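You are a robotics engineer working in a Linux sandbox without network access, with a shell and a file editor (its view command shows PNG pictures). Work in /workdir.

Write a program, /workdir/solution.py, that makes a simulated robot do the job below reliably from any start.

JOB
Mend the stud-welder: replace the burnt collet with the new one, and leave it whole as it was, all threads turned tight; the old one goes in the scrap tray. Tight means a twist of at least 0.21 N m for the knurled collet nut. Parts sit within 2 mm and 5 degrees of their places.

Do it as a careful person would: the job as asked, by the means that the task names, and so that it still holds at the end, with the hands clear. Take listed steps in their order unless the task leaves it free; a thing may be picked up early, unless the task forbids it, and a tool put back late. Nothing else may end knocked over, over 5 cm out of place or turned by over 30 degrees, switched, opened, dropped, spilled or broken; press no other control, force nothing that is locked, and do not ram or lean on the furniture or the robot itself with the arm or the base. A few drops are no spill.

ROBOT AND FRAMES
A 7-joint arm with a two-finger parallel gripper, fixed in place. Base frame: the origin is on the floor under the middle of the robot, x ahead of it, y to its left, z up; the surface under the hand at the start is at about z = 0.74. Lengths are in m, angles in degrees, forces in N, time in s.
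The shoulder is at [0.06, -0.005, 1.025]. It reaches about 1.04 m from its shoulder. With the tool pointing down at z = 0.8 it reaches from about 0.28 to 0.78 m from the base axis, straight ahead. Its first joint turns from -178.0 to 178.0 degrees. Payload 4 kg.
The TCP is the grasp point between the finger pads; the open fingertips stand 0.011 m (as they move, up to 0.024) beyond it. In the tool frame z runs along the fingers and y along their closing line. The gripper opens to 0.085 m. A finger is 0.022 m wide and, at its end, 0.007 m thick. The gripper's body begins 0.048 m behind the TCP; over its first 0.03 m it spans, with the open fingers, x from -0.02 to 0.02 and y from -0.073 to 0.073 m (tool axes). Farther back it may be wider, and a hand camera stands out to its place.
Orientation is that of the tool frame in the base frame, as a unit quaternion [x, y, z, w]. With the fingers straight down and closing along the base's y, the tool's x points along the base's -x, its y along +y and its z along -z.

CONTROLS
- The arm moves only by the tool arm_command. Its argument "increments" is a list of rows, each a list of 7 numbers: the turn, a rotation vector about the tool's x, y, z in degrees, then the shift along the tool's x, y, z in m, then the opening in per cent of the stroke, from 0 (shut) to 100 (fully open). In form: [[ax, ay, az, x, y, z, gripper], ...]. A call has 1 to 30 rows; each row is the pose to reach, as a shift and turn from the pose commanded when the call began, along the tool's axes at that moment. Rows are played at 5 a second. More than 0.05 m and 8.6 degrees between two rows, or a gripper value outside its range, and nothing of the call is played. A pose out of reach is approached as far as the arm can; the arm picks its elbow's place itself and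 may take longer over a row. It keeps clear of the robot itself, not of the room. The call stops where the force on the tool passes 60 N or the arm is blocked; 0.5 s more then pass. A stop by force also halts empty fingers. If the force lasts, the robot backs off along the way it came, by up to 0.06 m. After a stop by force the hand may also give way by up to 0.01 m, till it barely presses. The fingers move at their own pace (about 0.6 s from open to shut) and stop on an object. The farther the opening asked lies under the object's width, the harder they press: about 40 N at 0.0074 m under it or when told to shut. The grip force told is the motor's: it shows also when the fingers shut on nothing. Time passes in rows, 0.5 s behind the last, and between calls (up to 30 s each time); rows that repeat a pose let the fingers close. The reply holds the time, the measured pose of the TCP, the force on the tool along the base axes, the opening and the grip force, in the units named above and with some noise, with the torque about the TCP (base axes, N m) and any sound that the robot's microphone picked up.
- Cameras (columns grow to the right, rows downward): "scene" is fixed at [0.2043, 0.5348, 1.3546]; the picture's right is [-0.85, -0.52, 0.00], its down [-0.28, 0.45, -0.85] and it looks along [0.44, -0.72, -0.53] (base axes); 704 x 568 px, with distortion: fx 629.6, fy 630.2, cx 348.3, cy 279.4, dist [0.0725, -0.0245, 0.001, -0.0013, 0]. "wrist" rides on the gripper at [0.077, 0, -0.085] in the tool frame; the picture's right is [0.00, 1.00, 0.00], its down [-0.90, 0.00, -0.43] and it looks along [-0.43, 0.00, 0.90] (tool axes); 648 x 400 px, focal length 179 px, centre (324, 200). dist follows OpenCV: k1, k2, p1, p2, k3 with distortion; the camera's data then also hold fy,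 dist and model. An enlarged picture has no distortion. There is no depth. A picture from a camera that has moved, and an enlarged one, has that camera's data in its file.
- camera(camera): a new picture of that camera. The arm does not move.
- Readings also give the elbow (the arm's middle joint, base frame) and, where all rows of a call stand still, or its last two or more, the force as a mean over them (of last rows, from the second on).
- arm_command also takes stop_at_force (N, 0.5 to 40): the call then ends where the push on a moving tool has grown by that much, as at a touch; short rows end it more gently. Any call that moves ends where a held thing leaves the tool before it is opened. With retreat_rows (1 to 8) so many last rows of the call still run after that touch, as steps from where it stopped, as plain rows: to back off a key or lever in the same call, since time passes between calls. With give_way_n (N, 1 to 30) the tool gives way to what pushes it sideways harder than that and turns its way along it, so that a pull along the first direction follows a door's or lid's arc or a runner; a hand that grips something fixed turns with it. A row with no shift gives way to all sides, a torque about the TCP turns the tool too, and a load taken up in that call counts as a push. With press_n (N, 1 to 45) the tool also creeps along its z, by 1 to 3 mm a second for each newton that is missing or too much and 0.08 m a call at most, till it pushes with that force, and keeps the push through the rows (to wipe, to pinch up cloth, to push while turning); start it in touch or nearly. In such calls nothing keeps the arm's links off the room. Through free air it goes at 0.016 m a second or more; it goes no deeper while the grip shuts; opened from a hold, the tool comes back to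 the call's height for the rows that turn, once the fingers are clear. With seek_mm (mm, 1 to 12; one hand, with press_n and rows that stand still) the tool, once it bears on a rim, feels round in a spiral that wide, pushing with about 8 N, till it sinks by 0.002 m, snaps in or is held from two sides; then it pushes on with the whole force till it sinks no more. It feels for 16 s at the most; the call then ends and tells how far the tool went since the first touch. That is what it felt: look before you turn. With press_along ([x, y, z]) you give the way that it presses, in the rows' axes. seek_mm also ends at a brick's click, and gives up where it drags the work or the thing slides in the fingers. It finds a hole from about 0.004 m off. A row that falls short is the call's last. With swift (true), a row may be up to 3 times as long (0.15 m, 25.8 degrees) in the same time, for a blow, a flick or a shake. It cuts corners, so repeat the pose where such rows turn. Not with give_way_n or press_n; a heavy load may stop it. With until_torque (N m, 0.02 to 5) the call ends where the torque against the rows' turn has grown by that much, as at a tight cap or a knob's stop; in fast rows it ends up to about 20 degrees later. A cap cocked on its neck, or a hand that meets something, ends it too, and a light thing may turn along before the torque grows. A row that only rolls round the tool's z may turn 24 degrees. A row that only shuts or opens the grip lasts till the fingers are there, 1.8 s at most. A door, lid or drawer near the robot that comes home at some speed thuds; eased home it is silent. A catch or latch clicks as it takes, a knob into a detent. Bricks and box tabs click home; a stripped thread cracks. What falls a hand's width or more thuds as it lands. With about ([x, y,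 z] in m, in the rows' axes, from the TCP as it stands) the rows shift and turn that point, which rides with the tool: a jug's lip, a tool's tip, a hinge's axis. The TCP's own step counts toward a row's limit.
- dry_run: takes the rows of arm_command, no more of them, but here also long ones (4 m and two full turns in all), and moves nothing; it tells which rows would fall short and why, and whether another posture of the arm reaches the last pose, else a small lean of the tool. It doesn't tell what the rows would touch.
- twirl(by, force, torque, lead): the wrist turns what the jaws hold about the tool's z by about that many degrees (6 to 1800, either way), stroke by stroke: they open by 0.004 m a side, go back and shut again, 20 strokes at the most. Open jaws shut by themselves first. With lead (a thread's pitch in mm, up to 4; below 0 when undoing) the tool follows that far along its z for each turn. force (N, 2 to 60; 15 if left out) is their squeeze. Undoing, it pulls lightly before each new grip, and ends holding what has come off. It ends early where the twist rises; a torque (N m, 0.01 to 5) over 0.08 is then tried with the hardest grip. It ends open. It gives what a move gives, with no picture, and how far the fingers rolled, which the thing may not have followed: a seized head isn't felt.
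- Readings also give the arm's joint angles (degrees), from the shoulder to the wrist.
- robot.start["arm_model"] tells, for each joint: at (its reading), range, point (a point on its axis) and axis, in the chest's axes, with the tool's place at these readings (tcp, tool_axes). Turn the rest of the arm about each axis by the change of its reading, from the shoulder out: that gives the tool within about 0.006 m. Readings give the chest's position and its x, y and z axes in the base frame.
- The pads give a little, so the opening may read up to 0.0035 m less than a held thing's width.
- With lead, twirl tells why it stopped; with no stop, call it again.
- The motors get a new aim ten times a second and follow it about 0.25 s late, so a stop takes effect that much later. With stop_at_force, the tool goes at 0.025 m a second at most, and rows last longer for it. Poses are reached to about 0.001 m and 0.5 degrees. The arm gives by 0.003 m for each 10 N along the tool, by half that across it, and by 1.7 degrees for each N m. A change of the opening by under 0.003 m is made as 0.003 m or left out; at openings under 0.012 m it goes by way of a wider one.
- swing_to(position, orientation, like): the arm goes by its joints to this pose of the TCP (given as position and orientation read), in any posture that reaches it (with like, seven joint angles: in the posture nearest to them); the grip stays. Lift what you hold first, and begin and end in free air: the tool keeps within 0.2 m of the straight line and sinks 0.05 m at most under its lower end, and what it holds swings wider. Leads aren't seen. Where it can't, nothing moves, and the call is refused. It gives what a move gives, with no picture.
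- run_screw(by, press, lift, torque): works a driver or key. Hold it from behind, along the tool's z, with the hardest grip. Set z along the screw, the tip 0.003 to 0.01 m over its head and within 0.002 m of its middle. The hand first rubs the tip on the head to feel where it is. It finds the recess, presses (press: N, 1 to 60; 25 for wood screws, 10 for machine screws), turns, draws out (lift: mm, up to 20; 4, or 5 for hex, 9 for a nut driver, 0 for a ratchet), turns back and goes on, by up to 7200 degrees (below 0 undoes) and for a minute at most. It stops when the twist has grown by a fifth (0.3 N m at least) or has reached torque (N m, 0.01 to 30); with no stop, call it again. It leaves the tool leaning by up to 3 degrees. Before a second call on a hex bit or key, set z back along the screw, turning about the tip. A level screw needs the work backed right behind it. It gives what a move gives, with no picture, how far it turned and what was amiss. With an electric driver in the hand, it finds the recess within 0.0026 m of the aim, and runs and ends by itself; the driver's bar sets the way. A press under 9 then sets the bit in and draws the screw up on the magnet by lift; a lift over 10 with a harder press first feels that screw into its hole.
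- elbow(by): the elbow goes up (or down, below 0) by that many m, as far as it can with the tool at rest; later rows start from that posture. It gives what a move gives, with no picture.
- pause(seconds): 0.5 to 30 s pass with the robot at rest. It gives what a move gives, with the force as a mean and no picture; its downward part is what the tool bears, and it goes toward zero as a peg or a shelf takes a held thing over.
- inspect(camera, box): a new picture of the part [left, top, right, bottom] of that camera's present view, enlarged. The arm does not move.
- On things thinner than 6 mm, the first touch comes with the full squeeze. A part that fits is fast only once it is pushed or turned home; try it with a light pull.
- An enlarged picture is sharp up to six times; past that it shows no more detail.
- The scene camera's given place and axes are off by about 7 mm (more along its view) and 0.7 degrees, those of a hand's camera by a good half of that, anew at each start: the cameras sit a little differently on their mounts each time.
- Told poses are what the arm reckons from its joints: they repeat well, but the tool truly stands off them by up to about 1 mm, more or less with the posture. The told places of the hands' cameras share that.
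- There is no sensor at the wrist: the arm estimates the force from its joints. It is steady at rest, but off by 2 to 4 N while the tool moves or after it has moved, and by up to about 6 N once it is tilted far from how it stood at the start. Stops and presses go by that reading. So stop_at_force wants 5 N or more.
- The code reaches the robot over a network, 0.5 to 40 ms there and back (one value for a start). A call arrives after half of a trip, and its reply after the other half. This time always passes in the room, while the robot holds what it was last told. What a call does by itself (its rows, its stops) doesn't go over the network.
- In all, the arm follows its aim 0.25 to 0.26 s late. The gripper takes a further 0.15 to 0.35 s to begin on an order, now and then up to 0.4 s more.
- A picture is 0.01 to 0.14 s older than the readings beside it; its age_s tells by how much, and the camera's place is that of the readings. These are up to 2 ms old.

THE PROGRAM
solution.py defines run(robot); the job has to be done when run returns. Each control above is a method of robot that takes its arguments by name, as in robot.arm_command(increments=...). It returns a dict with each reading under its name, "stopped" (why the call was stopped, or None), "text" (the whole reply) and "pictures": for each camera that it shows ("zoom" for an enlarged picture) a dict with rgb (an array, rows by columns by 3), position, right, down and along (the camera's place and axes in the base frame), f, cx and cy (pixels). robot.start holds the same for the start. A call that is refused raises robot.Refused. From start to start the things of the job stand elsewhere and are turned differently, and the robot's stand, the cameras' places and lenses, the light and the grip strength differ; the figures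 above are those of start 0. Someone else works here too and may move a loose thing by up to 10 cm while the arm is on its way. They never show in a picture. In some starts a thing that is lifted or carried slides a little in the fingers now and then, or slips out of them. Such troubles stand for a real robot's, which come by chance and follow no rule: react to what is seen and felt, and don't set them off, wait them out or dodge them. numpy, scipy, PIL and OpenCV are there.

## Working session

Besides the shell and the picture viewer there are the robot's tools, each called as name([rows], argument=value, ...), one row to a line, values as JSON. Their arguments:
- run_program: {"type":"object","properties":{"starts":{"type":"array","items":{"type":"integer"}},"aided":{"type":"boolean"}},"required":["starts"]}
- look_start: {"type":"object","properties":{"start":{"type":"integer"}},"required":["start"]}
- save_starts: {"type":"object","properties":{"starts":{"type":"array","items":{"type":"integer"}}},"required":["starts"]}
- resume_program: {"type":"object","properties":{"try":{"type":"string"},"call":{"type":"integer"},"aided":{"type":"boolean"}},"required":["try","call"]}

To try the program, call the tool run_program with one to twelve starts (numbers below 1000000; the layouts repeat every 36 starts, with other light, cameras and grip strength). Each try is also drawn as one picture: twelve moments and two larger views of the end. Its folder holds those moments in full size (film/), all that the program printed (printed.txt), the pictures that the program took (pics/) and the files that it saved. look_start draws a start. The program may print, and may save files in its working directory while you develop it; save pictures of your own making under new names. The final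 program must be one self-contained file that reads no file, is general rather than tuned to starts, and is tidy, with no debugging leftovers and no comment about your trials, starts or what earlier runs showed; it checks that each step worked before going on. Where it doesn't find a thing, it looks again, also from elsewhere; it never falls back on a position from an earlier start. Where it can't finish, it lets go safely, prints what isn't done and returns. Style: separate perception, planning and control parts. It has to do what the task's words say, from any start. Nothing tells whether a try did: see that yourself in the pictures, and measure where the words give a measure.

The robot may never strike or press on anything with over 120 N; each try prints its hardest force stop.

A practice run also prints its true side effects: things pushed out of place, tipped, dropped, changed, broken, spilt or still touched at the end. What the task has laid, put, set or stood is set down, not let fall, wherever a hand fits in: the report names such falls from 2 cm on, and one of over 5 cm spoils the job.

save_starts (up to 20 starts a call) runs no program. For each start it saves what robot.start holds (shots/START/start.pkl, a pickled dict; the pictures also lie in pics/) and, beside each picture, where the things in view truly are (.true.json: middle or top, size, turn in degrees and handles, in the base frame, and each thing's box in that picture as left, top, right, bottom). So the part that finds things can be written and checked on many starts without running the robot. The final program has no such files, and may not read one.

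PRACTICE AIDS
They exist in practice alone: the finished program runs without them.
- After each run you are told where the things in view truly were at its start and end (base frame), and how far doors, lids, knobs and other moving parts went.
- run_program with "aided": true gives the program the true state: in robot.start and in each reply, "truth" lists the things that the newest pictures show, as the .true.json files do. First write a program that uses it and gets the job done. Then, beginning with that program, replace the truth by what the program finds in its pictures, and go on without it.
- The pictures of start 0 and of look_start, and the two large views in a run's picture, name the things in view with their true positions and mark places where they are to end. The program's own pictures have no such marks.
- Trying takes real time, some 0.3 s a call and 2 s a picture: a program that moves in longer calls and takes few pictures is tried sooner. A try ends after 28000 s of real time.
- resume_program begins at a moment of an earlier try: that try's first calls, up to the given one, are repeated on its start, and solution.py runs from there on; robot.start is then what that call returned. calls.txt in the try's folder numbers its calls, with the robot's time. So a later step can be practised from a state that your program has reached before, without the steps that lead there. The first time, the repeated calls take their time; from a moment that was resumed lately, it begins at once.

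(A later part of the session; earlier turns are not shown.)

```bash
cd /workdir && cat src/30_camera.py src/35_finding.py
```

```text
# ======================================================================================================
# Perception
# ======================================================================================================

# Tests on how much redder, bluer and lighter than the bench a pixel is (logarithms of the ratios).
COLOURS = {
    "bench": lambda red, blue, light: (abs(red) < 0.07) & (abs(blue) < 0.065) & (abs(light) < 0.7),
    "warm": lambda red, blue, light: (red > 0.1) & (red - blue > 0.38) & (blue < -0.25 * red),
    "pale": lambda red, blue, light: (red > 0.08) & (red < 0.3) & (abs(blue) < 0.13) & (light > -0.3),
    "dark": lambda red, blue, light: (light < -0.7) & (red < 0.4) & (blue > -0.15),
    "red": lambda red, blue, light: (red > 0.55) & (blue > -0.2)}


class Calibration:
    """What is learnt about a camera: how the bench looks in it, and how far it truly sits from its told place
    (shift, and turn in rad, along its own axes)."""
    SPREAD = np.array([3 * MM] * 3 + [0.007] * 3)

    def __init__(self):
        self.offset, self.bench = np.zeros(6), np.zeros(3)

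    def pose(self):
        return Pose(self.offset[:3], Rotation.from_rotvec(self.offset[3:]).as_matrix())

    def learn_bench(self, views):
        """Takes the commonest green of these views for the bench's colour."""
        logs = np.vstack([np.log(view.blurred(1.0) + 4).reshape(-1, 3)[::7] for view in views])
        tints = logs[:, [0, 2]] - logs[:, [1]]
        green = (tints.sum(1) < -0.1) & (tints.max(1) < 0.03) & (logs[:, 1] > 4)
        counts, reds, blues = np.histogram2d(*tints[green].T, bins=50, range=[(-0.45, 0.05)] * 2)
        i, j = np.unravel_index(ndimage.gaussian_filter(counts, 2).argmax(), counts.shape)
        alike = green & (np.linalg.norm(tints - (reds[i], blues[j]), axis=1) < 0.06)
        if alike.any():
            self.bench = np.median(logs[alike] - logs[alike, 1:2], axis=0) + np.median(logs[alike, 1])


class View:
    """A picture as a pinhole camera takes it, with the bodies (the hand) that stand in its way."""

    def __init__(self, picture, calibration, screens=()):
        axes = np.column_stack([picture["right"], picture["down"], picture["along"]])
        self.told = Pose(picture["position"], Rotation.from_matrix(axes).as_matrix())
        self.calibration, self.screens = calibration, list(screens)
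        self.f, self.centre = float(picture["f"]), np.array([picture["cx"], picture["cy"]], float)
        rgb = np.ascontiguousarray(picture["rgb"])
        if picture.get("dist") is not None:
            (cx, cy), f = self.centre, self.f
            lens = np.array([[f, 0, cx], [0, picture.get("fy", f), cy], [0, 0, 1]])
            pinhole = np.array([[f, 0, cx], [0, f, cy], [0, 0, 1]])
            rgb = cv2.undistort(rgb, lens, np.array(picture["dist"], float), None, pinhole)
        self.rgb = rgb.astype(np.float32)
        self.size = np.array(rgb.shape[1::-1])
        self._cache = {}

    @property
    def camera(self):
        return self.told @ self.calibration.pose()

    def project(self, points):
        q = self.camera.undo(points)
        return self.centre - 0.5 + self.f * q[..., :2] / np.maximum(q[..., 2:], 1e-3)

    def on_level(self, pixels, z):
        """Where the rays through these pixels meet the level z."""
        camera = self.camera
        xy = (np.asarray(pixels, float) + 0.5 - self.centre) / self.f
        rays = np.concatenate([xy, np.ones_like(xy[..., :1])], -1) @ camera.R.T
        return camera.p + rays * (z - camera.p[2]) / np.minimum(rays[..., 2:], -0.02)

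    def scale(self, point):
        """Pixels per metre at a point."""
        return self.f / max(self.camera.undo(point)[2], 1e-3)

    def contains(self, pixels, margin=0):
        return np.all((pixels >= margin) & (pixels <= self.size - 1 - margin), axis=-1)

    def blurred(self, sigma):
        if ("blur", sigma) not in self._cache:
            self._cache["blur", sigma] = cv2.GaussianBlur(self.rgb, (0, 0), sigma)
        return self._cache["blur", sigma]

    def patches(self, colour):
        """1 where the picture shows this colour, and not the hand; 0 elsewhere."""
        if colour not in self._cache:
            log = np.log(self.blurred(1.0) + 4) - self.calibration.bench
            mask = COLOURS[colour](log[..., 0] - log[..., 1], log[..., 2] - log[..., 1], log[..., 1])
            self._cache[colour] = (mask & ~self.silhouette(self.screens, grow=2)).astype(np.float32)
        return self._cache[colour]

    def change(self, sigma):
        """The structure tensor (xx, xy, yy): in which direction, and how fast, the picture changes."""
        if ("change", sigma) not in self._cache:
            image = np.log(self.blurred(sigma) + 40)
            gx, gy = (cv2.Sobel(image, -1, dx, 1 - dx, ksize=3) * (sigma / 8) for dx in (1, 0))
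            self._cache["change", sigma] = np.dstack([(gx * gx).sum(2), (gx * gy).sum(2), (gy * gy).sum(2)])
        return self._cache["change", sigma]

    def silhouette(self, bodies, grow=0):
        mask = np.zeros(self.size[::-1], np.uint8)
        for body in bodies:
            for hull in body.hulls():
                if self.camera.undo(hull)[:, 2].min() > 0.004:
                    pixels = np.round(np.clip(self.project(hull), -4000, 4000) * 4).astype(np.int32)
                    cv2.fillConvexPoly(mask, cv2.convexHull(pixels), 1, shift=2)
        if grow:
            mask = cv2.dilate(mask, cv2.getStructuringElement(cv2.MORPH_ELLIPSE, (2 * grow + 1, 2 * grow + 1)))
        return mask > 0


def sample(image, pixels):
    pixels = np.asarray(pixels, np.float32)
    grid = pixels.reshape(len(pixels), -1, 2)
    values = cv2.remap(image, grid, None, cv2.INTER_LINEAR, borderMode=cv2.BORDER_REPLICATE)
    return values.reshape(pixels.shape[:-1] + image.shape[2:])


# ---- fitting shapes to the edges in pictures ---------------------------------------------------------

def visible_edges(view, body, others=(), spacing_px=4.0):
    """Points on the edges of a body that the view can see, their pixels, and the edges' normals there."""
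    eye = view.camera.p
    spacing = spacing_px / view.scale(body.pose.p)
    edges = [edge for solid in body.shape for edge in solid.outline(body.pose.undo(eye), spacing)]
    points = body.pose.apply(np.vstack([p for p, _ in edges]))
    tangents = np.vstack([t for _, t in edges]) @ body.pose.R.T
    keep = view.contains(view.project(points), 3)
    for screen in (body, *others, *view.screens):
        keep[keep] = ~screen.hides(points[keep], eye, 0.1 * MM)
    points, tangents = points[keep], tangents[keep]
    pixels = view.project(points)
    along = view.project(points + 1e-5 * tangents) - pixels
    along /= np.maximum(np.linalg.norm(along, axis=1, keepdims=True), 1e-12)
    return points, pixels, np.stack([-along[:, 1], along[:, 0]], 1)


def edge_offsets(view, pixels, normals, reach):
    """For each edge point: how many pixels off along its normal the picture's edge lies, and how clear it is (0..1)."""
    steps = np.arange(-reach - 1.0, reach + 1.01, 0.5)
    tangents = np.stack([normals[:, 1], -normals[:, 0]], 1)
    line = pixels[:, None] + steps[None, :, None] * normals[:, None]
    profile = np.mean([sample(view.blurred(0.8), line + side * tangents[:, None]) for side in (-1.5, 0, 1.5)], axis=0)
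    slope = np.linalg.norm(profile[:, 2:] - profile[:, :-2], axis=2) / (1 + profile[:, 1:-1].mean(axis=2) / 100)
    left, middle, right = slope[:, :-2], slope[:, 1:-1], slope[:, 2:]
    steps = steps[2:-2]
    merit = np.where((middle >= left) & (middle > right), np.sqrt(middle) * np.exp(-0.5 * (steps / (0.7 * reach)) ** 2), 0)
    rows, best = np.arange(len(pixels)), merit.argmax(axis=1)
    left, middle, right = left[rows, best], middle[rows, best], right[rows, best]
    fine = np.clip(0.25 * (right - left) / np.maximum(2 * middle - left - right, 1e-6), -0.25, 0.25)
    return steps[best] + fine, np.where(merit[rows, best] > 0, np.clip((middle - 1.0) / 3.0, 0, 1), 0)


@dataclass
class Fit:
    pose: Pose
    support: float      # the share of the visible edge that the pictures bear out


def fit_edges(views, body, spread, axes=np.eye(3), others=(), calibration=None, reaches=(6, 4, 3, 2, 2)):
    """Moves a body till its edges lie on those of the pictures. spread tells how far it is likely to be off along
    and about the axes (m and rad; 0 holds it fast). With calibration, the camera's offset is fitted as well."""
    spread = np.concatenate([spread, Calibration.SPREAD if calibration else np.zeros(6)])
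    free = spread > 0
    state = np.concatenate([np.zeros(6), calibration.offset if calibration else np.zeros(6)])
    pose, support = body.pose, 0.0
    for reach in reaches:
        rows, offsets, clarity = [], [], []
        for view in views:
            points, pixels, normals = visible_edges(view, Body(body.shape, pose), others)
            if len(points) == 0:
                continue
            camera = view.camera
            q = camera.undo(points)
            gain = view.f / q[:, 2:] * np.column_stack([normals, -np.sum(normals * q[:, :2], 1) / q[:, 2]])
            world = gain @ camera.R.T
            rows.append(np.hstack([world @ axes, np.cross(points - pose.p, world) @ axes, -gain, -np.cross(q, gain)]))
            offset, clear = edge_offsets(view, pixels, normals, reach)
            offsets.append(offset)
            clarity.append(clear)
        if sum(len(r) for r in rows) < 20:
            return Fit(body.pose, 0.0)
        J, offsets, clarity = np.vstack(rows)[:, free], np.concatenate(offsets), np.concatenate(clarity)
        step = np.zeros(free.sum())
        for _ in range(4):
            weights = 0.25 * clarity / (1 + ((offsets - J @ step) / (0.3 * reach)) ** 2)
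            prior = spread[free] ** -2.0
            step = np.linalg.solve(J.T @ (J * weights[:, None]) + np.diag(prior),
                                   J.T @ (weights * offsets) - prior * state[free])
        state[free] += step
        pose = Pose(body.pose.p + axes @ state[:3], Rotation.from_rotvec(axes @ state[3:6]).as_matrix() @ body.pose.R)
        if calibration:
            calibration.offset = state[6:].copy()
        support = float(np.mean(clarity * np.exp(-0.5 * ((offsets - J @ step) / 1.2) ** 2)))
    return Fit(pose, support)


def match_scores(views, thing, pose, shifts, others, sigma):
    """How well a thing, at a pose plus each of the shifts, matches the views' edges and colours (0..1)."""
    patch = Body(thing.patches, pose).skin(4 * MM)
    patch = patch[::max(1, len(patch) // 40)]
    scores = np.zeros(len(shifts))
    for view in views:
        scale = view.scale(pose.p)
        points, _, normals = visible_edges(view, thing.at(pose), others, spacing_px=max(3 * MM * scale, 3))
        if len(points) < 6:
            continue
        every = max(1, len(points) // 70)
        (nx, ny), pixels = normals[::every].T, view.project(points[::every] + shifts[:, None])
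        xx, xy, yy = np.moveaxis(sample(view.change(round(max(sigma * scale, 0.8), 0)), pixels), -1, 0)
        across = np.maximum(nx * nx * xx + 2 * nx * ny * xy + ny * ny * yy, 0)
        edges = np.tanh(np.sqrt(across) / 0.08) * (across / (xx + yy + 1e-9)) ** 4 * view.contains(pixels)
        filled = sample(view.patches(thing.colour), view.project(patch + shifts[:, None]))
        scores += 0.75 * edges.mean(axis=1) + 0.25 * filled.mean(axis=1)
    return scores / len(views)


def best_matches(views, thing, poses, shifts, others=(), sigma=1.2 * MM):
    """Slides each pose to where it matches best. Lists (score, pose), the best first."""
    found = []
    for pose in poses:
        scores = match_scores(views, thing, pose, shifts, others, sigma)
        found.append((float(scores.max()), pose.shifted(shifts[scores.argmax()])))
    return sorted(found, key=lambda match: -match[0])


# ---- the bench and what stands on it -----------------------------------------------------------------

class BenchMap:
    """How tall things on the bench can be at the most: a line of sight that ends on bare bench is free of them."""
    CELL, LEVELS = 5 * MM, np.arange(0, 0.281, 0.01)

    def __init__(self, middle, views):
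        steps = spaced(0.6, self.CELL)
        self.cells = at_height(middle, BENCH) + grid(steps, steps, [0.0]).reshape(len(steps), len(steps), 3)
        self.height = np.full(self.cells.shape[:2], self.LEVELS[-1])
        for view in views:
            self.carve(view)
        islands, _ = ndimage.label(ndimage.binary_opening(self.height == 0, iterations=2))
        if not islands.any():
            raise GiveUp("no bare bench is in sight")
        largest = islands == 1 + np.bincount(islands.ravel())[1:].argmax()
        outline = cv2.convexHull(np.argwhere(largest)[:, ::-1].astype(np.int32))
        self.top = cv2.fillConvexPoly(np.zeros(largest.shape, np.uint8), outline, 1) > 0

    def carve(self, view, loose=()):
        """Takes a view in. Loose bodies are kept track of elsewhere, and count as not there."""
        bare = cv2.morphologyEx(view.patches("bench"), cv2.MORPH_OPEN, np.ones((3, 3)))
        bare[view.silhouette(loose, grow=5)] = 1
        for z in self.LEVELS[:-1]:
            i, j = np.nonzero(self.height > z)
            pixels = view.project(self.cells[i, j] + z * UP)
            seen = view.contains(pixels, 1)
            column, row = np.round(pixels[seen]).astype(int).T
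            seen[seen] = bare[row, column] > 0
            self.height[i[seen], j[seen]] = z

    def points(self, modelled):
        """Points on the skin of all that stands on the bench, save the bodies that there are models of."""
        height = self.height * self.top
        for body in modelled:
            height[self._under(body)] = 0
        solid = height[..., None] >= self.LEVELS[1:]
        i, j, k = np.nonzero(solid & ~ndimage.binary_erosion(solid))
        return self.cells[i, j] + np.outer(self.LEVELS[1:][k], UP)

    def room(self, bodies):
        """For each cell, how far the nearest thing or edge of the bench is."""
        bare = (self.height == 0) & self.top
        for body in bodies:
            bare &= ~self._under(body, margin=0)
        return ndimage.distance_transform_edt(bare) * self.CELL

    def may_hold_a_part(self, point):
        i, j = np.round((point - self.cells[0, 0])[:2] / self.CELL).astype(int)
        return 0 <= min(i, j) and max(i, j) < len(self.top) and self.top[i, j] and self.height[i, j] < 0.2

    def _under(self, body, margin=3):
        mask = np.zeros(self.top.shape, np.uint8)
        for hull in body.hulls():
            corners = np.round((hull - self.cells[0, 0])[:, [1, 0]] / self.CELL).astype(np.int32)
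            cv2.fillConvexPoly(mask, cv2.convexHull(corners), 1)
        return cv2.dilate(mask, np.ones((2 * margin + 1,) * 2)) > 0


def blobs(view, colour, level, known=()):
    """Lists (points on the level, area) of each patch of a colour that the known bodies don't account for."""
    mask = (view.patches(colour) * ~view.silhouette(known, grow=2)).astype(np.uint8)
    count, labels = cv2.connectedComponents(cv2.dilate(mask, np.ones((3, 3))))
    found = []
    for label, box in zip(range(1, count), ndimage.find_objects(labels)):
        pixels = np.argwhere((labels[box] == label) & (mask[box] > 0))[:, ::-1] + (box[1].start, box[0].start)
        points = view.on_level(pixels, level)
        found.append((points, len(pixels) / view.scale(points.mean(0)) ** 2))
    return found


def likely_spots(view, thing, known=()):
    """Where the view shows about as much of a thing's colour as the thing has."""
    return [points.mean(0) for points, area in blobs(view, thing.colour, BENCH + thing.mark[2], known)
            if 40 * MM ** 2 < area < 2600 * MM ** 2]


def spot_welder(views):
    """The welder's rough pose, from the copper shroud on its top; None if no view shows it."""
    shifts = grid(spaced(12 * MM, 2 * MM), spaced(12 * MM, 2 * MM), [0.0])
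    matches = [(0.0, None)]
    for view in views:
        for spot in likely_spots(view, WELDER):
            if flat_distance(spot, view.camera.p) < 0.5:
                poses = [Pose(at_height(spot, BENCH), R) for R in WELDER.rests]
                matches.append(best_matches([view], WELDER, poses, shifts, sigma=2 * MM)[0])
    score, pose = max(matches, key=lambda match: match[0])
    return pose if score > 0.36 else None


def spot_tray(view, known):
    """The pose of the red scrap tray, or None if the view doesn't show the whole of it."""
    for points, area in blobs(view, "red", BENCH + 0.6 * TRAY_RIM * MM, known):
        if area > 0.4 * np.prod(TRAY_SIZE * MM):
            middle, size, angle = cv2.minAreaRect((points[:, :2] / MM).astype(np.float32))
            if np.all(abs(np.sort(size)[::-1] - TRAY_SIZE - 6) < 22):
                return Pose(at_height(np.array(middle) * MM, BENCH), turn("z", angle + (size[1] > size[0]) * 90))
    return None


# ---- the parts ---------------------------------------------------------------------------------------

SURE, LIKELY = 0.6, 0.45        # how much of a fit the pictures bear out


def likely_middles(views, part, near, others):
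    """Points near a spot at which all views show the part's colour, the likeliest first."""
    points = at_height(near, BENCH) + grid(spaced(0.06, 0.004), spaced(0.06, 0.004), np.arange(0.006, 0.16, 0.004))
    votes = 1 - 2 * (points[:, 2] - BENCH) - 4 * np.linalg.norm((points - near)[:, :2], axis=1)
    for view in views:
        colour = view.patches(part.colour) * np.where(view.silhouette(others), 0.4, 1).astype(np.float32)
        blurred = cv2.GaussianBlur(colour, (0, 0), 0.3 * part.width * view.scale(near))
        pixels = view.project(points)
        votes *= sample(blurred, pixels.reshape(31, -1, 2)).ravel() * view.contains(pixels)
    while votes.max() > 0.01:
        middle = points[votes.argmax()]
        yield middle
        votes[np.linalg.norm(points - middle, axis=1) < 0.025] = 0


def settle(views, part, pose, others):
    """Fits a part that is nearly at this pose, and takes a lean too small to tell for none."""
    turning = 0.0 if part.is_round else 0.1
    fit = fit_edges(views, part.at(pose), [4 * MM] * 3 + [0.15, 0.15, turning], pose.R, others, reaches=(8, 5, 3, 2))
    if fit.pose.lean < 3:
        upright = part.at(Pose(fit.pose.p, turn("z", fit.pose.yaw)))
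        fit = fit_edges(views, upright, [2 * MM] * 3 + [0, 0, turning], others=others, reaches=(3, 2, 2))
    patch = Body(part.patches, fit.pose).skin()
    filled = np.mean([sample(view.patches(part.colour), view.project(patch)).mean() for view in views])
    return Fit(fit.pose, fit.support * min(1.0, 0.5 + 2 * filled))


def locate(views, part, near, others, expected=None):
    """The pose of a part that lies or stands near a spot, or None."""
    shifts = grid(*[spaced(12 * MM, 2 * MM)] * 3)
    best = Fit(None, 0.0)
    if expected:
        best = settle(views, part, best_matches(views, part, [expected], shifts, others)[0][1], others)
    for middle in islice(likely_middles(views, part, near, others), 3):
        if best.support > SURE:
            break
        poses = [Pose(middle - R @ part.mark, R) for R in part.rests]
        fits = [settle(views, part, pose, others) for _, pose in best_matches(views, part, poses, shifts, others)[:5]]
        best = max(best, *fits, key=lambda fit: fit.support)
    return best.pose if best.support > LIKELY else None


def locate_again(view, part, pose, others):
    """The pose of a part, if it still is within a few mm of where it was; else None."""
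    shifts = grid(spaced(3 * MM, 0.5 * MM), spaced(3 * MM, 0.5 * MM), [0.0])
    pose = best_matches([view], part, [pose], shifts, others, sigma=0.4 * MM)[0][1]
    fit = fit_edges([view], part.at(pose), [MM, MM, 0, 0, 0, 0.01], others=others)
    return fit.pose if fit.support > LIKELY else None


def locate_in_hand(view, part, pose, tool):
    """The pose of a held part, which may have slid in the fingers; None if the view doesn't bear one out."""
    best = Fit(None, 0.0)
    for sideways, tilts in ((0.0, [0]), (8 * MM, range(-30, 31, 6))):
        shifts = grid(spaced(sideways, MM), [0.0], np.arange(-12, 30, 0.5 + sideways / MM / 16) * MM) @ tool.R.T
        grip = tool.apply([0, 0, 0.012])
        turns = [Rotation.from_rotvec(tool.R[:, 1] * tilt, degrees=True).as_matrix() for tilt in tilts]
        poses = [Pose(grip + R @ (pose.p - grip), R @ pose.R) for R in turns]
        guess = best_matches([view], part, poses, shifts, sigma=0.5 * MM)[0][1]
        spread = [2 * MM, 0.5 * MM, 2 * MM, 0, 0.05, 0] if sideways else [0.2 * MM, 0.5 * MM, 2 * MM, 0, 0.003, 0]
        fit = fit_edges([view], part.at(guess), spread, tool.R)
        best = max(best, fit, key=lambda fit: fit.support)
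        if best.support > SURE:
            break
    return best.pose if best.support > LIKELY else None
```

```bash
cd /workdir && cat src/50_planning.py src/60_control.py
```

```text
# ======================================================================================================
# Planning
# ======================================================================================================

class Scene:
    """What is known of the workplace."""

    def __init__(self):
        self.bench = self.welder = self.tray = None
        self.parts = {}         # the poses of the parts that rest somewhere
        self.last_seen = {}     # the last poses of those that are lost

    def seat(self, part):
        return self.welder.shifted(part.seat * UP)

    def on_spindle(self, part):
        return part in self.parts and flat_distance(self.parts[part].p, self.welder.p) < 4 * MM

    def in_tray(self, part):
        inside = np.append(TRAY_SIZE / 2, TRAY_RIM) * MM
        return np.all(abs(self.tray.undo(self.parts[part].apply([0, 0, part.grip_at / 3]))) < inside)

    def lose(self, part, pose):
        self.parts.pop(part, None)
        self.last_seen[part] = pose

    def bodies(self, without=None, welder=WELDER_BARE):
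        return [Body(welder, self.welder)] + [part.at(pose) for part, pose in self.parts.items() if part is not without]

    def obstacles(self, without=None):
        fixed = [Body(WELDER_BARE, self.welder)] + ([Body(TRAY, self.tray)] if self.tray else [])
        skins = [body.skin() for body in fixed + self.bodies(without)[1:]]
        return np.vstack([self.bench.points(fixed), *skins])


@dataclass
class Held:
    """A part in the hand, with its pose in the tool's frame."""
    part: Part
    pose: Pose

    @property
    def slant(self):
        """The tool's tilt at which the part is upright."""
        return float(np.degrees(np.arctan2(self.pose.axis[0], -self.pose.axis[2])))

    def resting_tilts(self):
        """Lists (lean of the part, tilt of the tool) at which it can be set down, the most upright first."""
        options = [(lean, wrap(self.slant + side * lean)) for lean in self.part.leans for side in SIDES]
        return [(lean, tilt) for lean, tilt in options if TILT_RANGE[0] <= tilt <= TILT_RANGE[1]]

    def tool_to_seat(self, point, yaw):
        """The tool's pose that has the part upright with its underside at a point."""
        tool = tool_pose(point, yaw, self.slant)
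        return tool.shifted(-tool.R @ self.pose.p)

    def tool_to_rest(self, point, yaw, tilt):
        """The tool's pose that has the part resting on a level, with its middle over a point of it."""
        tool = tool_pose(point, yaw, tilt)
        corners = self.part.at(tool @ self.pose).corners()
        return tool.shifted(point - at_height((corners.min(0) + corners.max(0)) / 2, corners[:, 2].min()))


# ---- the arm's reach ---------------------------------------------------------------------------------

SHOULDER = np.array([0.06, -0.005, 1.025])
UPPER_ARM, FOREARM, WRIST_TO_TCP, FULL_STRETCH = 0.421, 0.314, 0.3095, 0.729
FINGERS_DOWN = np.diag([1.0, -1.0, -1.0])
TILT_RANGE = (-36, 70)      # of the tool near the bench; below 0 the camera goes down
SEATING_TILT = 16           # the most with which the hand fits between the welder's legs


def tool_pose(point, yaw, tilt=0.0):
    """Fingers down with the camera toward yaw, then tilted about their closing line."""
    return Pose(point, turn("z", yaw) @ FINGERS_DOWN @ turn("y", tilt))


def azimuth(point):
    return bearing(point - SHOULDER)


def wrist_from_shoulder(tool):
    return tool.p - WRIST_TO_TCP * tool.axis - SHOULDER


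def posture(tool):
    """With the elbow up: the arm's stretch, the wrist's bend, and its roll (0 with the camera outward)."""
    wrist = wrist_from_shoulder(tool)
    stretch = np.linalg.norm(wrist)
    droop = np.arccos(np.clip((FOREARM ** 2 + stretch ** 2 - UPPER_ARM ** 2) / (2 * FOREARM * stretch), -1, 1))
    forearm = Rotation.from_rotvec(droop * unit(np.cross(UP, wrist))).apply(wrist)
    hinge = np.cross(tool.axis, forearm) @ tool.R
    return stretch, angle_between(forearm, tool.axis), float(np.degrees(np.arctan2(-hinge[0], hinge[1])))


def in_reach(tool):
    stretch, bend, roll = posture(tool)
    return 0.3 < stretch < FULL_STRETCH and 20 < bend < 110 and abs(roll) < 158


def headroom(tool):
    """How far the tool can rise before the arm is at full stretch."""
    wrist = wrist_from_shoulder(tool)
    return np.sqrt(max(FULL_STRETCH ** 2 - wrist[0] ** 2 - wrist[1] ** 2, 0)) - wrist[2]


def tool_angles(tool):
    """Yaw, pitch and bank of the tool, with the yaw counted as the wrist has to wind to it."""
    angles = Rotation.from_matrix(tool.R @ FINGERS_DOWN).as_euler("ZYX", degrees=True)
    wound = bearing(wrist_from_shoulder(tool)) + posture(tool)[2]
    angles[0] = wound + wrap(angles[0] - wound)
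    return angles


def line_between(start, goal, step=0.02, angle_step=8.0):
    """The poses that lead from start to goal in short steps, without start."""
    a, b = tool_angles(start), tool_angles(goal)
    count = int(np.ceil(max(np.linalg.norm(goal.p - start.p) / step, np.linalg.norm(b - a) / angle_step, 1e-3)))
    shares = np.arange(1, count + 1)[:, None] / count
    turns = Rotation.from_euler("ZYX", a + shares * (b - a), degrees=True).as_matrix()
    return [Pose(p, R @ FINGERS_DOWN) for p, R in zip(start.p + shares * (goal.p - start.p), turns)]


def winding(start, goal):
    return abs(tool_angles(goal)[0] - tool_angles(start)[0])


def can_go(start, goal):
    """Whether the goal is in reach, and the way there neither straightens the wrist nor folds it too far."""
    return in_reach(goal) and all(12 < posture(tool)[1] < 114 for tool in line_between(start, goal, 0.05, 15))


# ---- room for the hand -------------------------------------------------------------------------------

class Space:
    """The room that the hand, at one opening and with what it holds, has among the obstacles."""
    PLENTY = 0.03

    def __init__(self, obstacles, opening, held=None):
        self.obstacles = obstacles
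        self.bodies = [Body(fingers(opening) + HAND_BACK, Pose(np.zeros(3)))]
        self.bodies += [held.part.at(held.pose)] if held else []
        self.corners = np.vstack([body.corners() for body in self.bodies])
        self.low, self.high = self.corners.min(0) - self.PLENTY, self.corners.max(0) + self.PLENTY

    def clearance(self, tool):
        near = tool.undo(self.obstacles)
        near = near[np.all((near > self.low) & (near < self.high), axis=1)]
        return min(body.distance(near).min(initial=self.PLENTY) for body in self.bodies)

    def lowest(self, tool):
        return tool.apply(self.corners)[:, 2].min()

    def lifted_clear(self, tool, margin=0.02):
        """The tool's pose, raised if need be till it has this margin to everything."""
        tool = tool.shifted(max(0.0, BENCH + margin - self.lowest(tool)) * UP)
        while (gap := self.clearance(tool)) < margin:
            tool = tool.shifted(max(margin - gap, 5 * MM) * UP)
        return tool


def plan_route(space, start, goal):
    """Waypoints up, across and down: no higher than it takes to clear everything and any standing part."""
    line = [start] + line_between(start, goal)
    floor = min(start.p[2], goal.p[2])
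    needed = np.array([space.lifted_clear(Pose(at_height(tool.p, floor), tool.R)).p[2] for tool in line])
    wished = np.maximum(needed, [tool.p[2] + BENCH + 0.06 - space.lowest(tool) for tool in line])
    wished[[0, -1]] = np.maximum(wished[[0, -1]], [start.p[2], goal.p[2]])
    places = np.array([tool.p[:2] for tool in line])
    ramps = (wished - np.linalg.norm(places[:, None] - places, axis=2)).max(axis=1)
    ceiling = [tool.p[2] + headroom(tool) for tool in line]
    heights = np.maximum(ndimage.maximum_filter1d(needed, 3), np.minimum(ramps, ceiling))
    return [Pose(at_height(tool.p, z), tool.R) for tool, z in zip(line, heights)] + [goal]


def viewpoint(space, target, roll, offset):
    """A pose with the target at offset (along the tool's axes), or as near to that as reach and room allow."""
    tool = tool_pose(target, azimuth(target) + roll)
    tool = tool.shifted(-tool.R @ offset)
    inward = unit(at_height(SHOULDER - target, 0))
    for pull in np.arange(0, 0.31, 0.03):
        pose = space.lifted_clear(tool.shifted(pull * inward), 0.025)
        if in_reach(pose):
            return pose
    return None


def plan_viewpoints(space, screens, target, radius, height, start):
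    """Two poses from which the hand's camera sees the surroundings of a target well, and from different sides."""
    points = target + grid([-radius, 0, radius], [-radius, 0, radius], [0.0])
    options = []
    for roll, ahead in product(range(-150, 151, 30), (0.01, 0.06, 0.11)):
        tool = viewpoint(space, target, roll, np.array([ahead, 0, height]))
        if tool and can_go(start, tool):
            camera = tool @ HAND_CAMERA
            seen = camera.undo(points)
            missed = np.any(abs(seen[:, :2]) > seen[:, 2:] * (1.5, 1.0), axis=1)
            for body in screens + [Body(body.shape, tool @ body.pose) for body in space.bodies[1:]]:
                missed |= body.hides(points, camera.p, 0.0)
            missed |= Body(space.bodies[0].shape[:-len(HAND_BACK)], tool).hides(points, camera.p, 0.0)
            options.append((6 * missed.mean() + 6 * np.linalg.norm(camera.p - target) + 3 * ahead, tool, camera.p - target))
    if not options:
        return []
    _, first, sight = min(options, key=lambda option: option[0] + winding(start, option[1]) / 400)
    _, second, _ = min(options, key=lambda option: option[0] + winding(first, option[1]) / 400
                       - min(angle_between(sight, option[2]), 32) / 15)
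    return [first, second]


# ---- taking hold and setting down --------------------------------------------------------------------

@dataclass
class Grasp:
    tool: Pose
    opening: float

    @property
    def hover(self):
        return self.tool.shifted(-0.04 * self.tool.axis)


def grip_pose(part, pose, yaw, tilt):
    """The tool's pose that has the pads on the part and the fingertips just above what the part rests on."""
    tip, half_width = fingertip(part.width), 0.011
    tool = tool_pose(pose.apply(part.grip_at * UP), yaw, tilt)
    tool = tool.shifted((half_width - tip) * tool.axis)
    lowest = tool.apply([[side * half_width, 0, tip] for side in SIDES])[:, 2].min()
    return tool.shifted(max(0.0, part.at(pose).corners()[:, 2].min() + MM - lowest) * UP)


def regrips_needed(held):
    """How often a part that is held this way has to be set down before it can go on the welder."""
    if abs(held.slant) <= SEATING_TILT:
        return 0
    options = held.resting_tilts()
    return 1 + held.part.leans.index(options[0][0]) if options else None


def plan_grasp(obstacles, part, pose, start, for_seating=True):
    """The best way to take a part, or None. One that lies is taken so that it can be stood up."""
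    if not part.is_round:
        yaws = pose.yaw + np.array([90, -90])
    elif abs(pose.axis[2]) < 0.99:
        yaws = bearing(pose.axis) + np.array([0, 180])
    else:
        yaws = pose.yaw + np.arange(0, 360, 15)
    obstacles = obstacles[obstacles[:, 2] > part.at(pose).corners()[:, 2].min() + 2 * MM]
    shut = Space(obstacles, part.width)
    opened = {spare: Space(obstacles, part.width + spare) for spare in (0.02, 0.01)}
    options = []
    for yaw, tilt in product(yaws, (0, -8, 8, -15, 15, -24, 24, -30, -35, 35, 45, 55, 62)):
        tool = grip_pose(part, pose, yaw, tilt)
        held = Held(part, tool.inverse() @ pose)
        regrips = regrips_needed(held)
        if regrips is not None and in_reach(tool) and headroom(tool) > 0.035:
            cost = abs(tilt) / 12 + winding(start, tool) / 400 + for_seating * 10 * regrips
            options.append((cost + (abs(held.resting_tilts()[0][1]) / 10 if for_seating and regrips else 0), tool))
    best, least = None, np.inf
    for (cost, tool), spare in product(sorted(options, key=lambda option: option[0]), opened):
        if cost < least and shut.clearance(tool) > 0.5 * MM and shut.lowest(tool) > BENCH - MM:
            grasp = Grasp(tool, part.width + spare)
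            way = (tool, tool.shifted(-0.02 * tool.axis), grasp.hover, tool.shifted(0.025 * UP))
            gap = min(opened[spare].clearance(pose) for pose in way)
            cost += 3 * (1 - gap / Space.PLENTY) ** 3 + 100 * (0.02 - spare)
            if gap > 1.5 * MM and cost < least and can_go(start, grasp.hover):
                best, least = grasp, cost
    return best


def yaws_from(start):
    return [start.yaw + turned for turned in sorted(range(-180, 180, 15), key=abs)]


def plan_parking(scene, held, start):
    """The tool's pose that sets the held part down, as upright as it can, on open bench near the welder."""
    lean, tilt = (held.resting_tilts() or [(None, 0.0)])[0]
    obstacles = scene.obstacles()
    space = Space(obstacles, held.part.width + 0.02, held)
    radius = np.linalg.norm(held.part.at(Pose(np.zeros(3))).corners()[:, :2], axis=1).max()
    cells, room = scene.bench.cells[::4, ::4], scene.bench.room(scene.bodies())[::4, ::4] - radius
    merit = (np.minimum(room, 0.075) - 0.1 * np.linalg.norm(cells - scene.welder.p, axis=2)
             - 0.3 * np.maximum(abs(np.linalg.norm((cells - SHOULDER)[..., :2], axis=2) - 0.5) - 0.08, 0))
    spots = cells[room > 0.03][np.argsort(-merit[room > 0.03])]
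    for spot, yaw in product(spots[:60], yaws_from(start)):
        tool = held.tool_to_rest(spot, yaw, tilt)
        if can_go(start, tool) and headroom(tool) > 0.08 and space.clearance(tool) > 0.02:
            if not lean or leads_on(obstacles, held, tool):
                return tool
    raise GiveUp(f"there is no room to set the {held.part.name} down")


def leads_on(obstacles, held, tool):
    """Whether a part that is set down from this pose can be taken again in a better way."""
    pose = tool @ held.pose
    grasp = plan_grasp(obstacles, held.part, pose, tool)
    return grasp and regrips_needed(Held(held.part, grasp.tool.inverse() @ pose)) < regrips_needed(held)


def plan_scrapping(scene, held, start):
    """The tool's pose that sets the held part down in the middle of the tray."""
    space = Space(scene.obstacles(), held.part.width + 0.02)
    tilts = sorted((tilt for _, tilt in held.resting_tilts()), key=abs) + [0.0]
    for tilt, yaw in product(tilts, yaws_from(start)):
        tool = held.tool_to_rest(scene.tray.p + TRAY_FLOOR * MM * UP, yaw, tilt)
        if can_go(start, tool) and headroom(tool) > 0.05 and space.clearance(tool.shifted(0.012 * UP)) > 0.008:
            return tool
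    raise Mishap("the scrap tray is out of reach")


def seating_yaw(welder, held=None):
    """The tool's yaw that has the fingers close across the line of the welder's legs."""
    if held and not held.part.is_round:
        return welder.yaw - (tool_pose(welder.p, 0, held.slant) @ held.pose).yaw
    tilt = held.slant if held else 0.0
    poses = [tool_pose(welder.p + 0.15 * UP, welder.yaw + 90 * side, tilt) for side in SIDES]
    return min(poses, key=lambda tool: abs(posture(tool)[2])).yaw


# ======================================================================================================
# Control
# ======================================================================================================

class Arm:
    """Moves the tool along poses in the base frame, and keeps track of what the hand holds."""

    def __init__(self, robot, scene):
        self.robot, self.scene = robot, scene
        self.held, self.sounds = None, []
        self._read(robot.start)
        self.aim, self.opening = self.pose, self.width

    def _read(self, reply):
        self.pose = Pose(reply["position"], Rotation.from_quat(reply["orientation"]).as_matrix())
        self.width, self.stopped = reply["grip_width"], reply["stopped"]
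        self.sounds.append(str(reply.get("heard") or ""))
        if self.held and self.width < self.held.part.width - 6 * MM or "left the tool" in (self.stopped or ""):
            self.aim = self.pose
            self._lose_part()

    def _lose_part(self):
        held, self.held = self.held, None
        if held:
            self.scene.lose(held.part, self.pose @ held.pose)
            self._read(self.robot.pause(seconds=3))
        raise Mishap(f"the {held.part.name if held else 'part'} slipped out of the fingers")

    def _play(self, poses, **options):
        """Runs through the poses, one a row. Tells whether a touch ended that early."""
        grip = float(np.clip(100 * self.opening / FULLY_OPEN, 0, 100))
        for first in range(0, len(poses), 30):
            chunk = poses[first:first + 30]
            rows = [[*map(float, self.aim.turn_to(pose)), *map(float, self.aim.undo(pose.p)), grip] for pose in chunk]
            self._read(self.robot.arm_command(increments=rows, **options))
            if self.stopped and "stop_at_force" in options:
                way = unit(chunk[-1].p - self.aim.p)
                self.aim = self.aim.shifted(way * np.dot(way, self.pose.p - self.aim.p))
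                return True
            self.aim = chunk[-1]
            astray = np.linalg.norm(self.pose.p - self.aim.p) > 8 * MM or max(abs(self.aim.turn_to(self.pose))) > 5
            if self.stopped or astray and not options:
                self.aim = self.pose
                raise Mishap(f"the arm fell short ({self.stopped or 'out of reach'})")
        return False

    def move(self, *goals, step=0.03, angle_step=8.0):
        poses = [self.aim]
        for goal in goals:
            poses += line_between(poses[-1], goal, step, angle_step)
        self._play(poses[1:] + poses[-1:])

    def rise(self, by, step=0.03):
        self.move(self.aim.shifted(float(np.clip(headroom(self.aim), 0, by)) * UP), step=step)

    def travel(self, goal, opening=None):
        """Goes to a pose round everything that is known to be in the way."""
        opening = self.opening if self.held or opening is None else opening
        space = Space(self.scene.obstacles(), max(opening, self.width), self.held)
        route = plan_route(space, self.aim, goal)
        if opening != self.opening and route[0].p[2] > self.aim.p[2] + 5 * MM:
            self.move(route.pop(0))
        self.opening = opening
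        self.move(*route, angle_step=8.4)
        self._trim_aim()

    def _trim_aim(self):
        """In free air the tool scatters about its true aim, so each landing corrects the reckoned aim a little."""
        turned = Rotation.from_rotvec(0.25 * self.aim.turn_to(self.pose), degrees=True).as_matrix()
        self.aim = Pose(0.75 * self.aim.p + 0.25 * self.pose.p, self.aim.R @ turned)

    def feel_to(self, point, force=7.0):
        """Goes gently toward a point. Tells whether it touched something on the way."""
        count = max(1, int(np.ceil(np.linalg.norm(point - self.aim.p) / (2.5 * MM))))
        poses = [Pose(p, self.aim.R) for p in np.linspace(self.aim.p, point, count + 1)[1:]]
        return self._play(poses, stop_at_force=force)

    def set_opening(self, opening):
        self.opening = opening
        self._play([self.aim] * 2)

    def press(self, force, seconds):
        self._play([self.aim] * int(5 * seconds), press_n=force)
        self.aim = self.pose

    def swing_to(self, goal):
        """Takes up the elbow-up posture that the planning counts on."""
        like = [azimuth(goal.p), 20, 0, 80, 0, 80, posture(goal)[2]]
        orientation = Rotation.from_matrix(goal.R).as_quat()
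        self._read(self.robot.swing_to(position=goal.p.tolist(), orientation=orientation.tolist(), like=like))
        self.aim = self.pose

    def screw_in(self, degrees, torque):
        """One stroke of the wrist with the jaws closing by themselves. Tells whether the torque was reached."""
        self._read(self.robot.twirl(by=degrees, force=20, torque=torque, lead=THREAD_PITCH / MM))
        self.aim, self.opening = self.pose, self.width
        return "rose to the torque" in (self.stopped or "")
```

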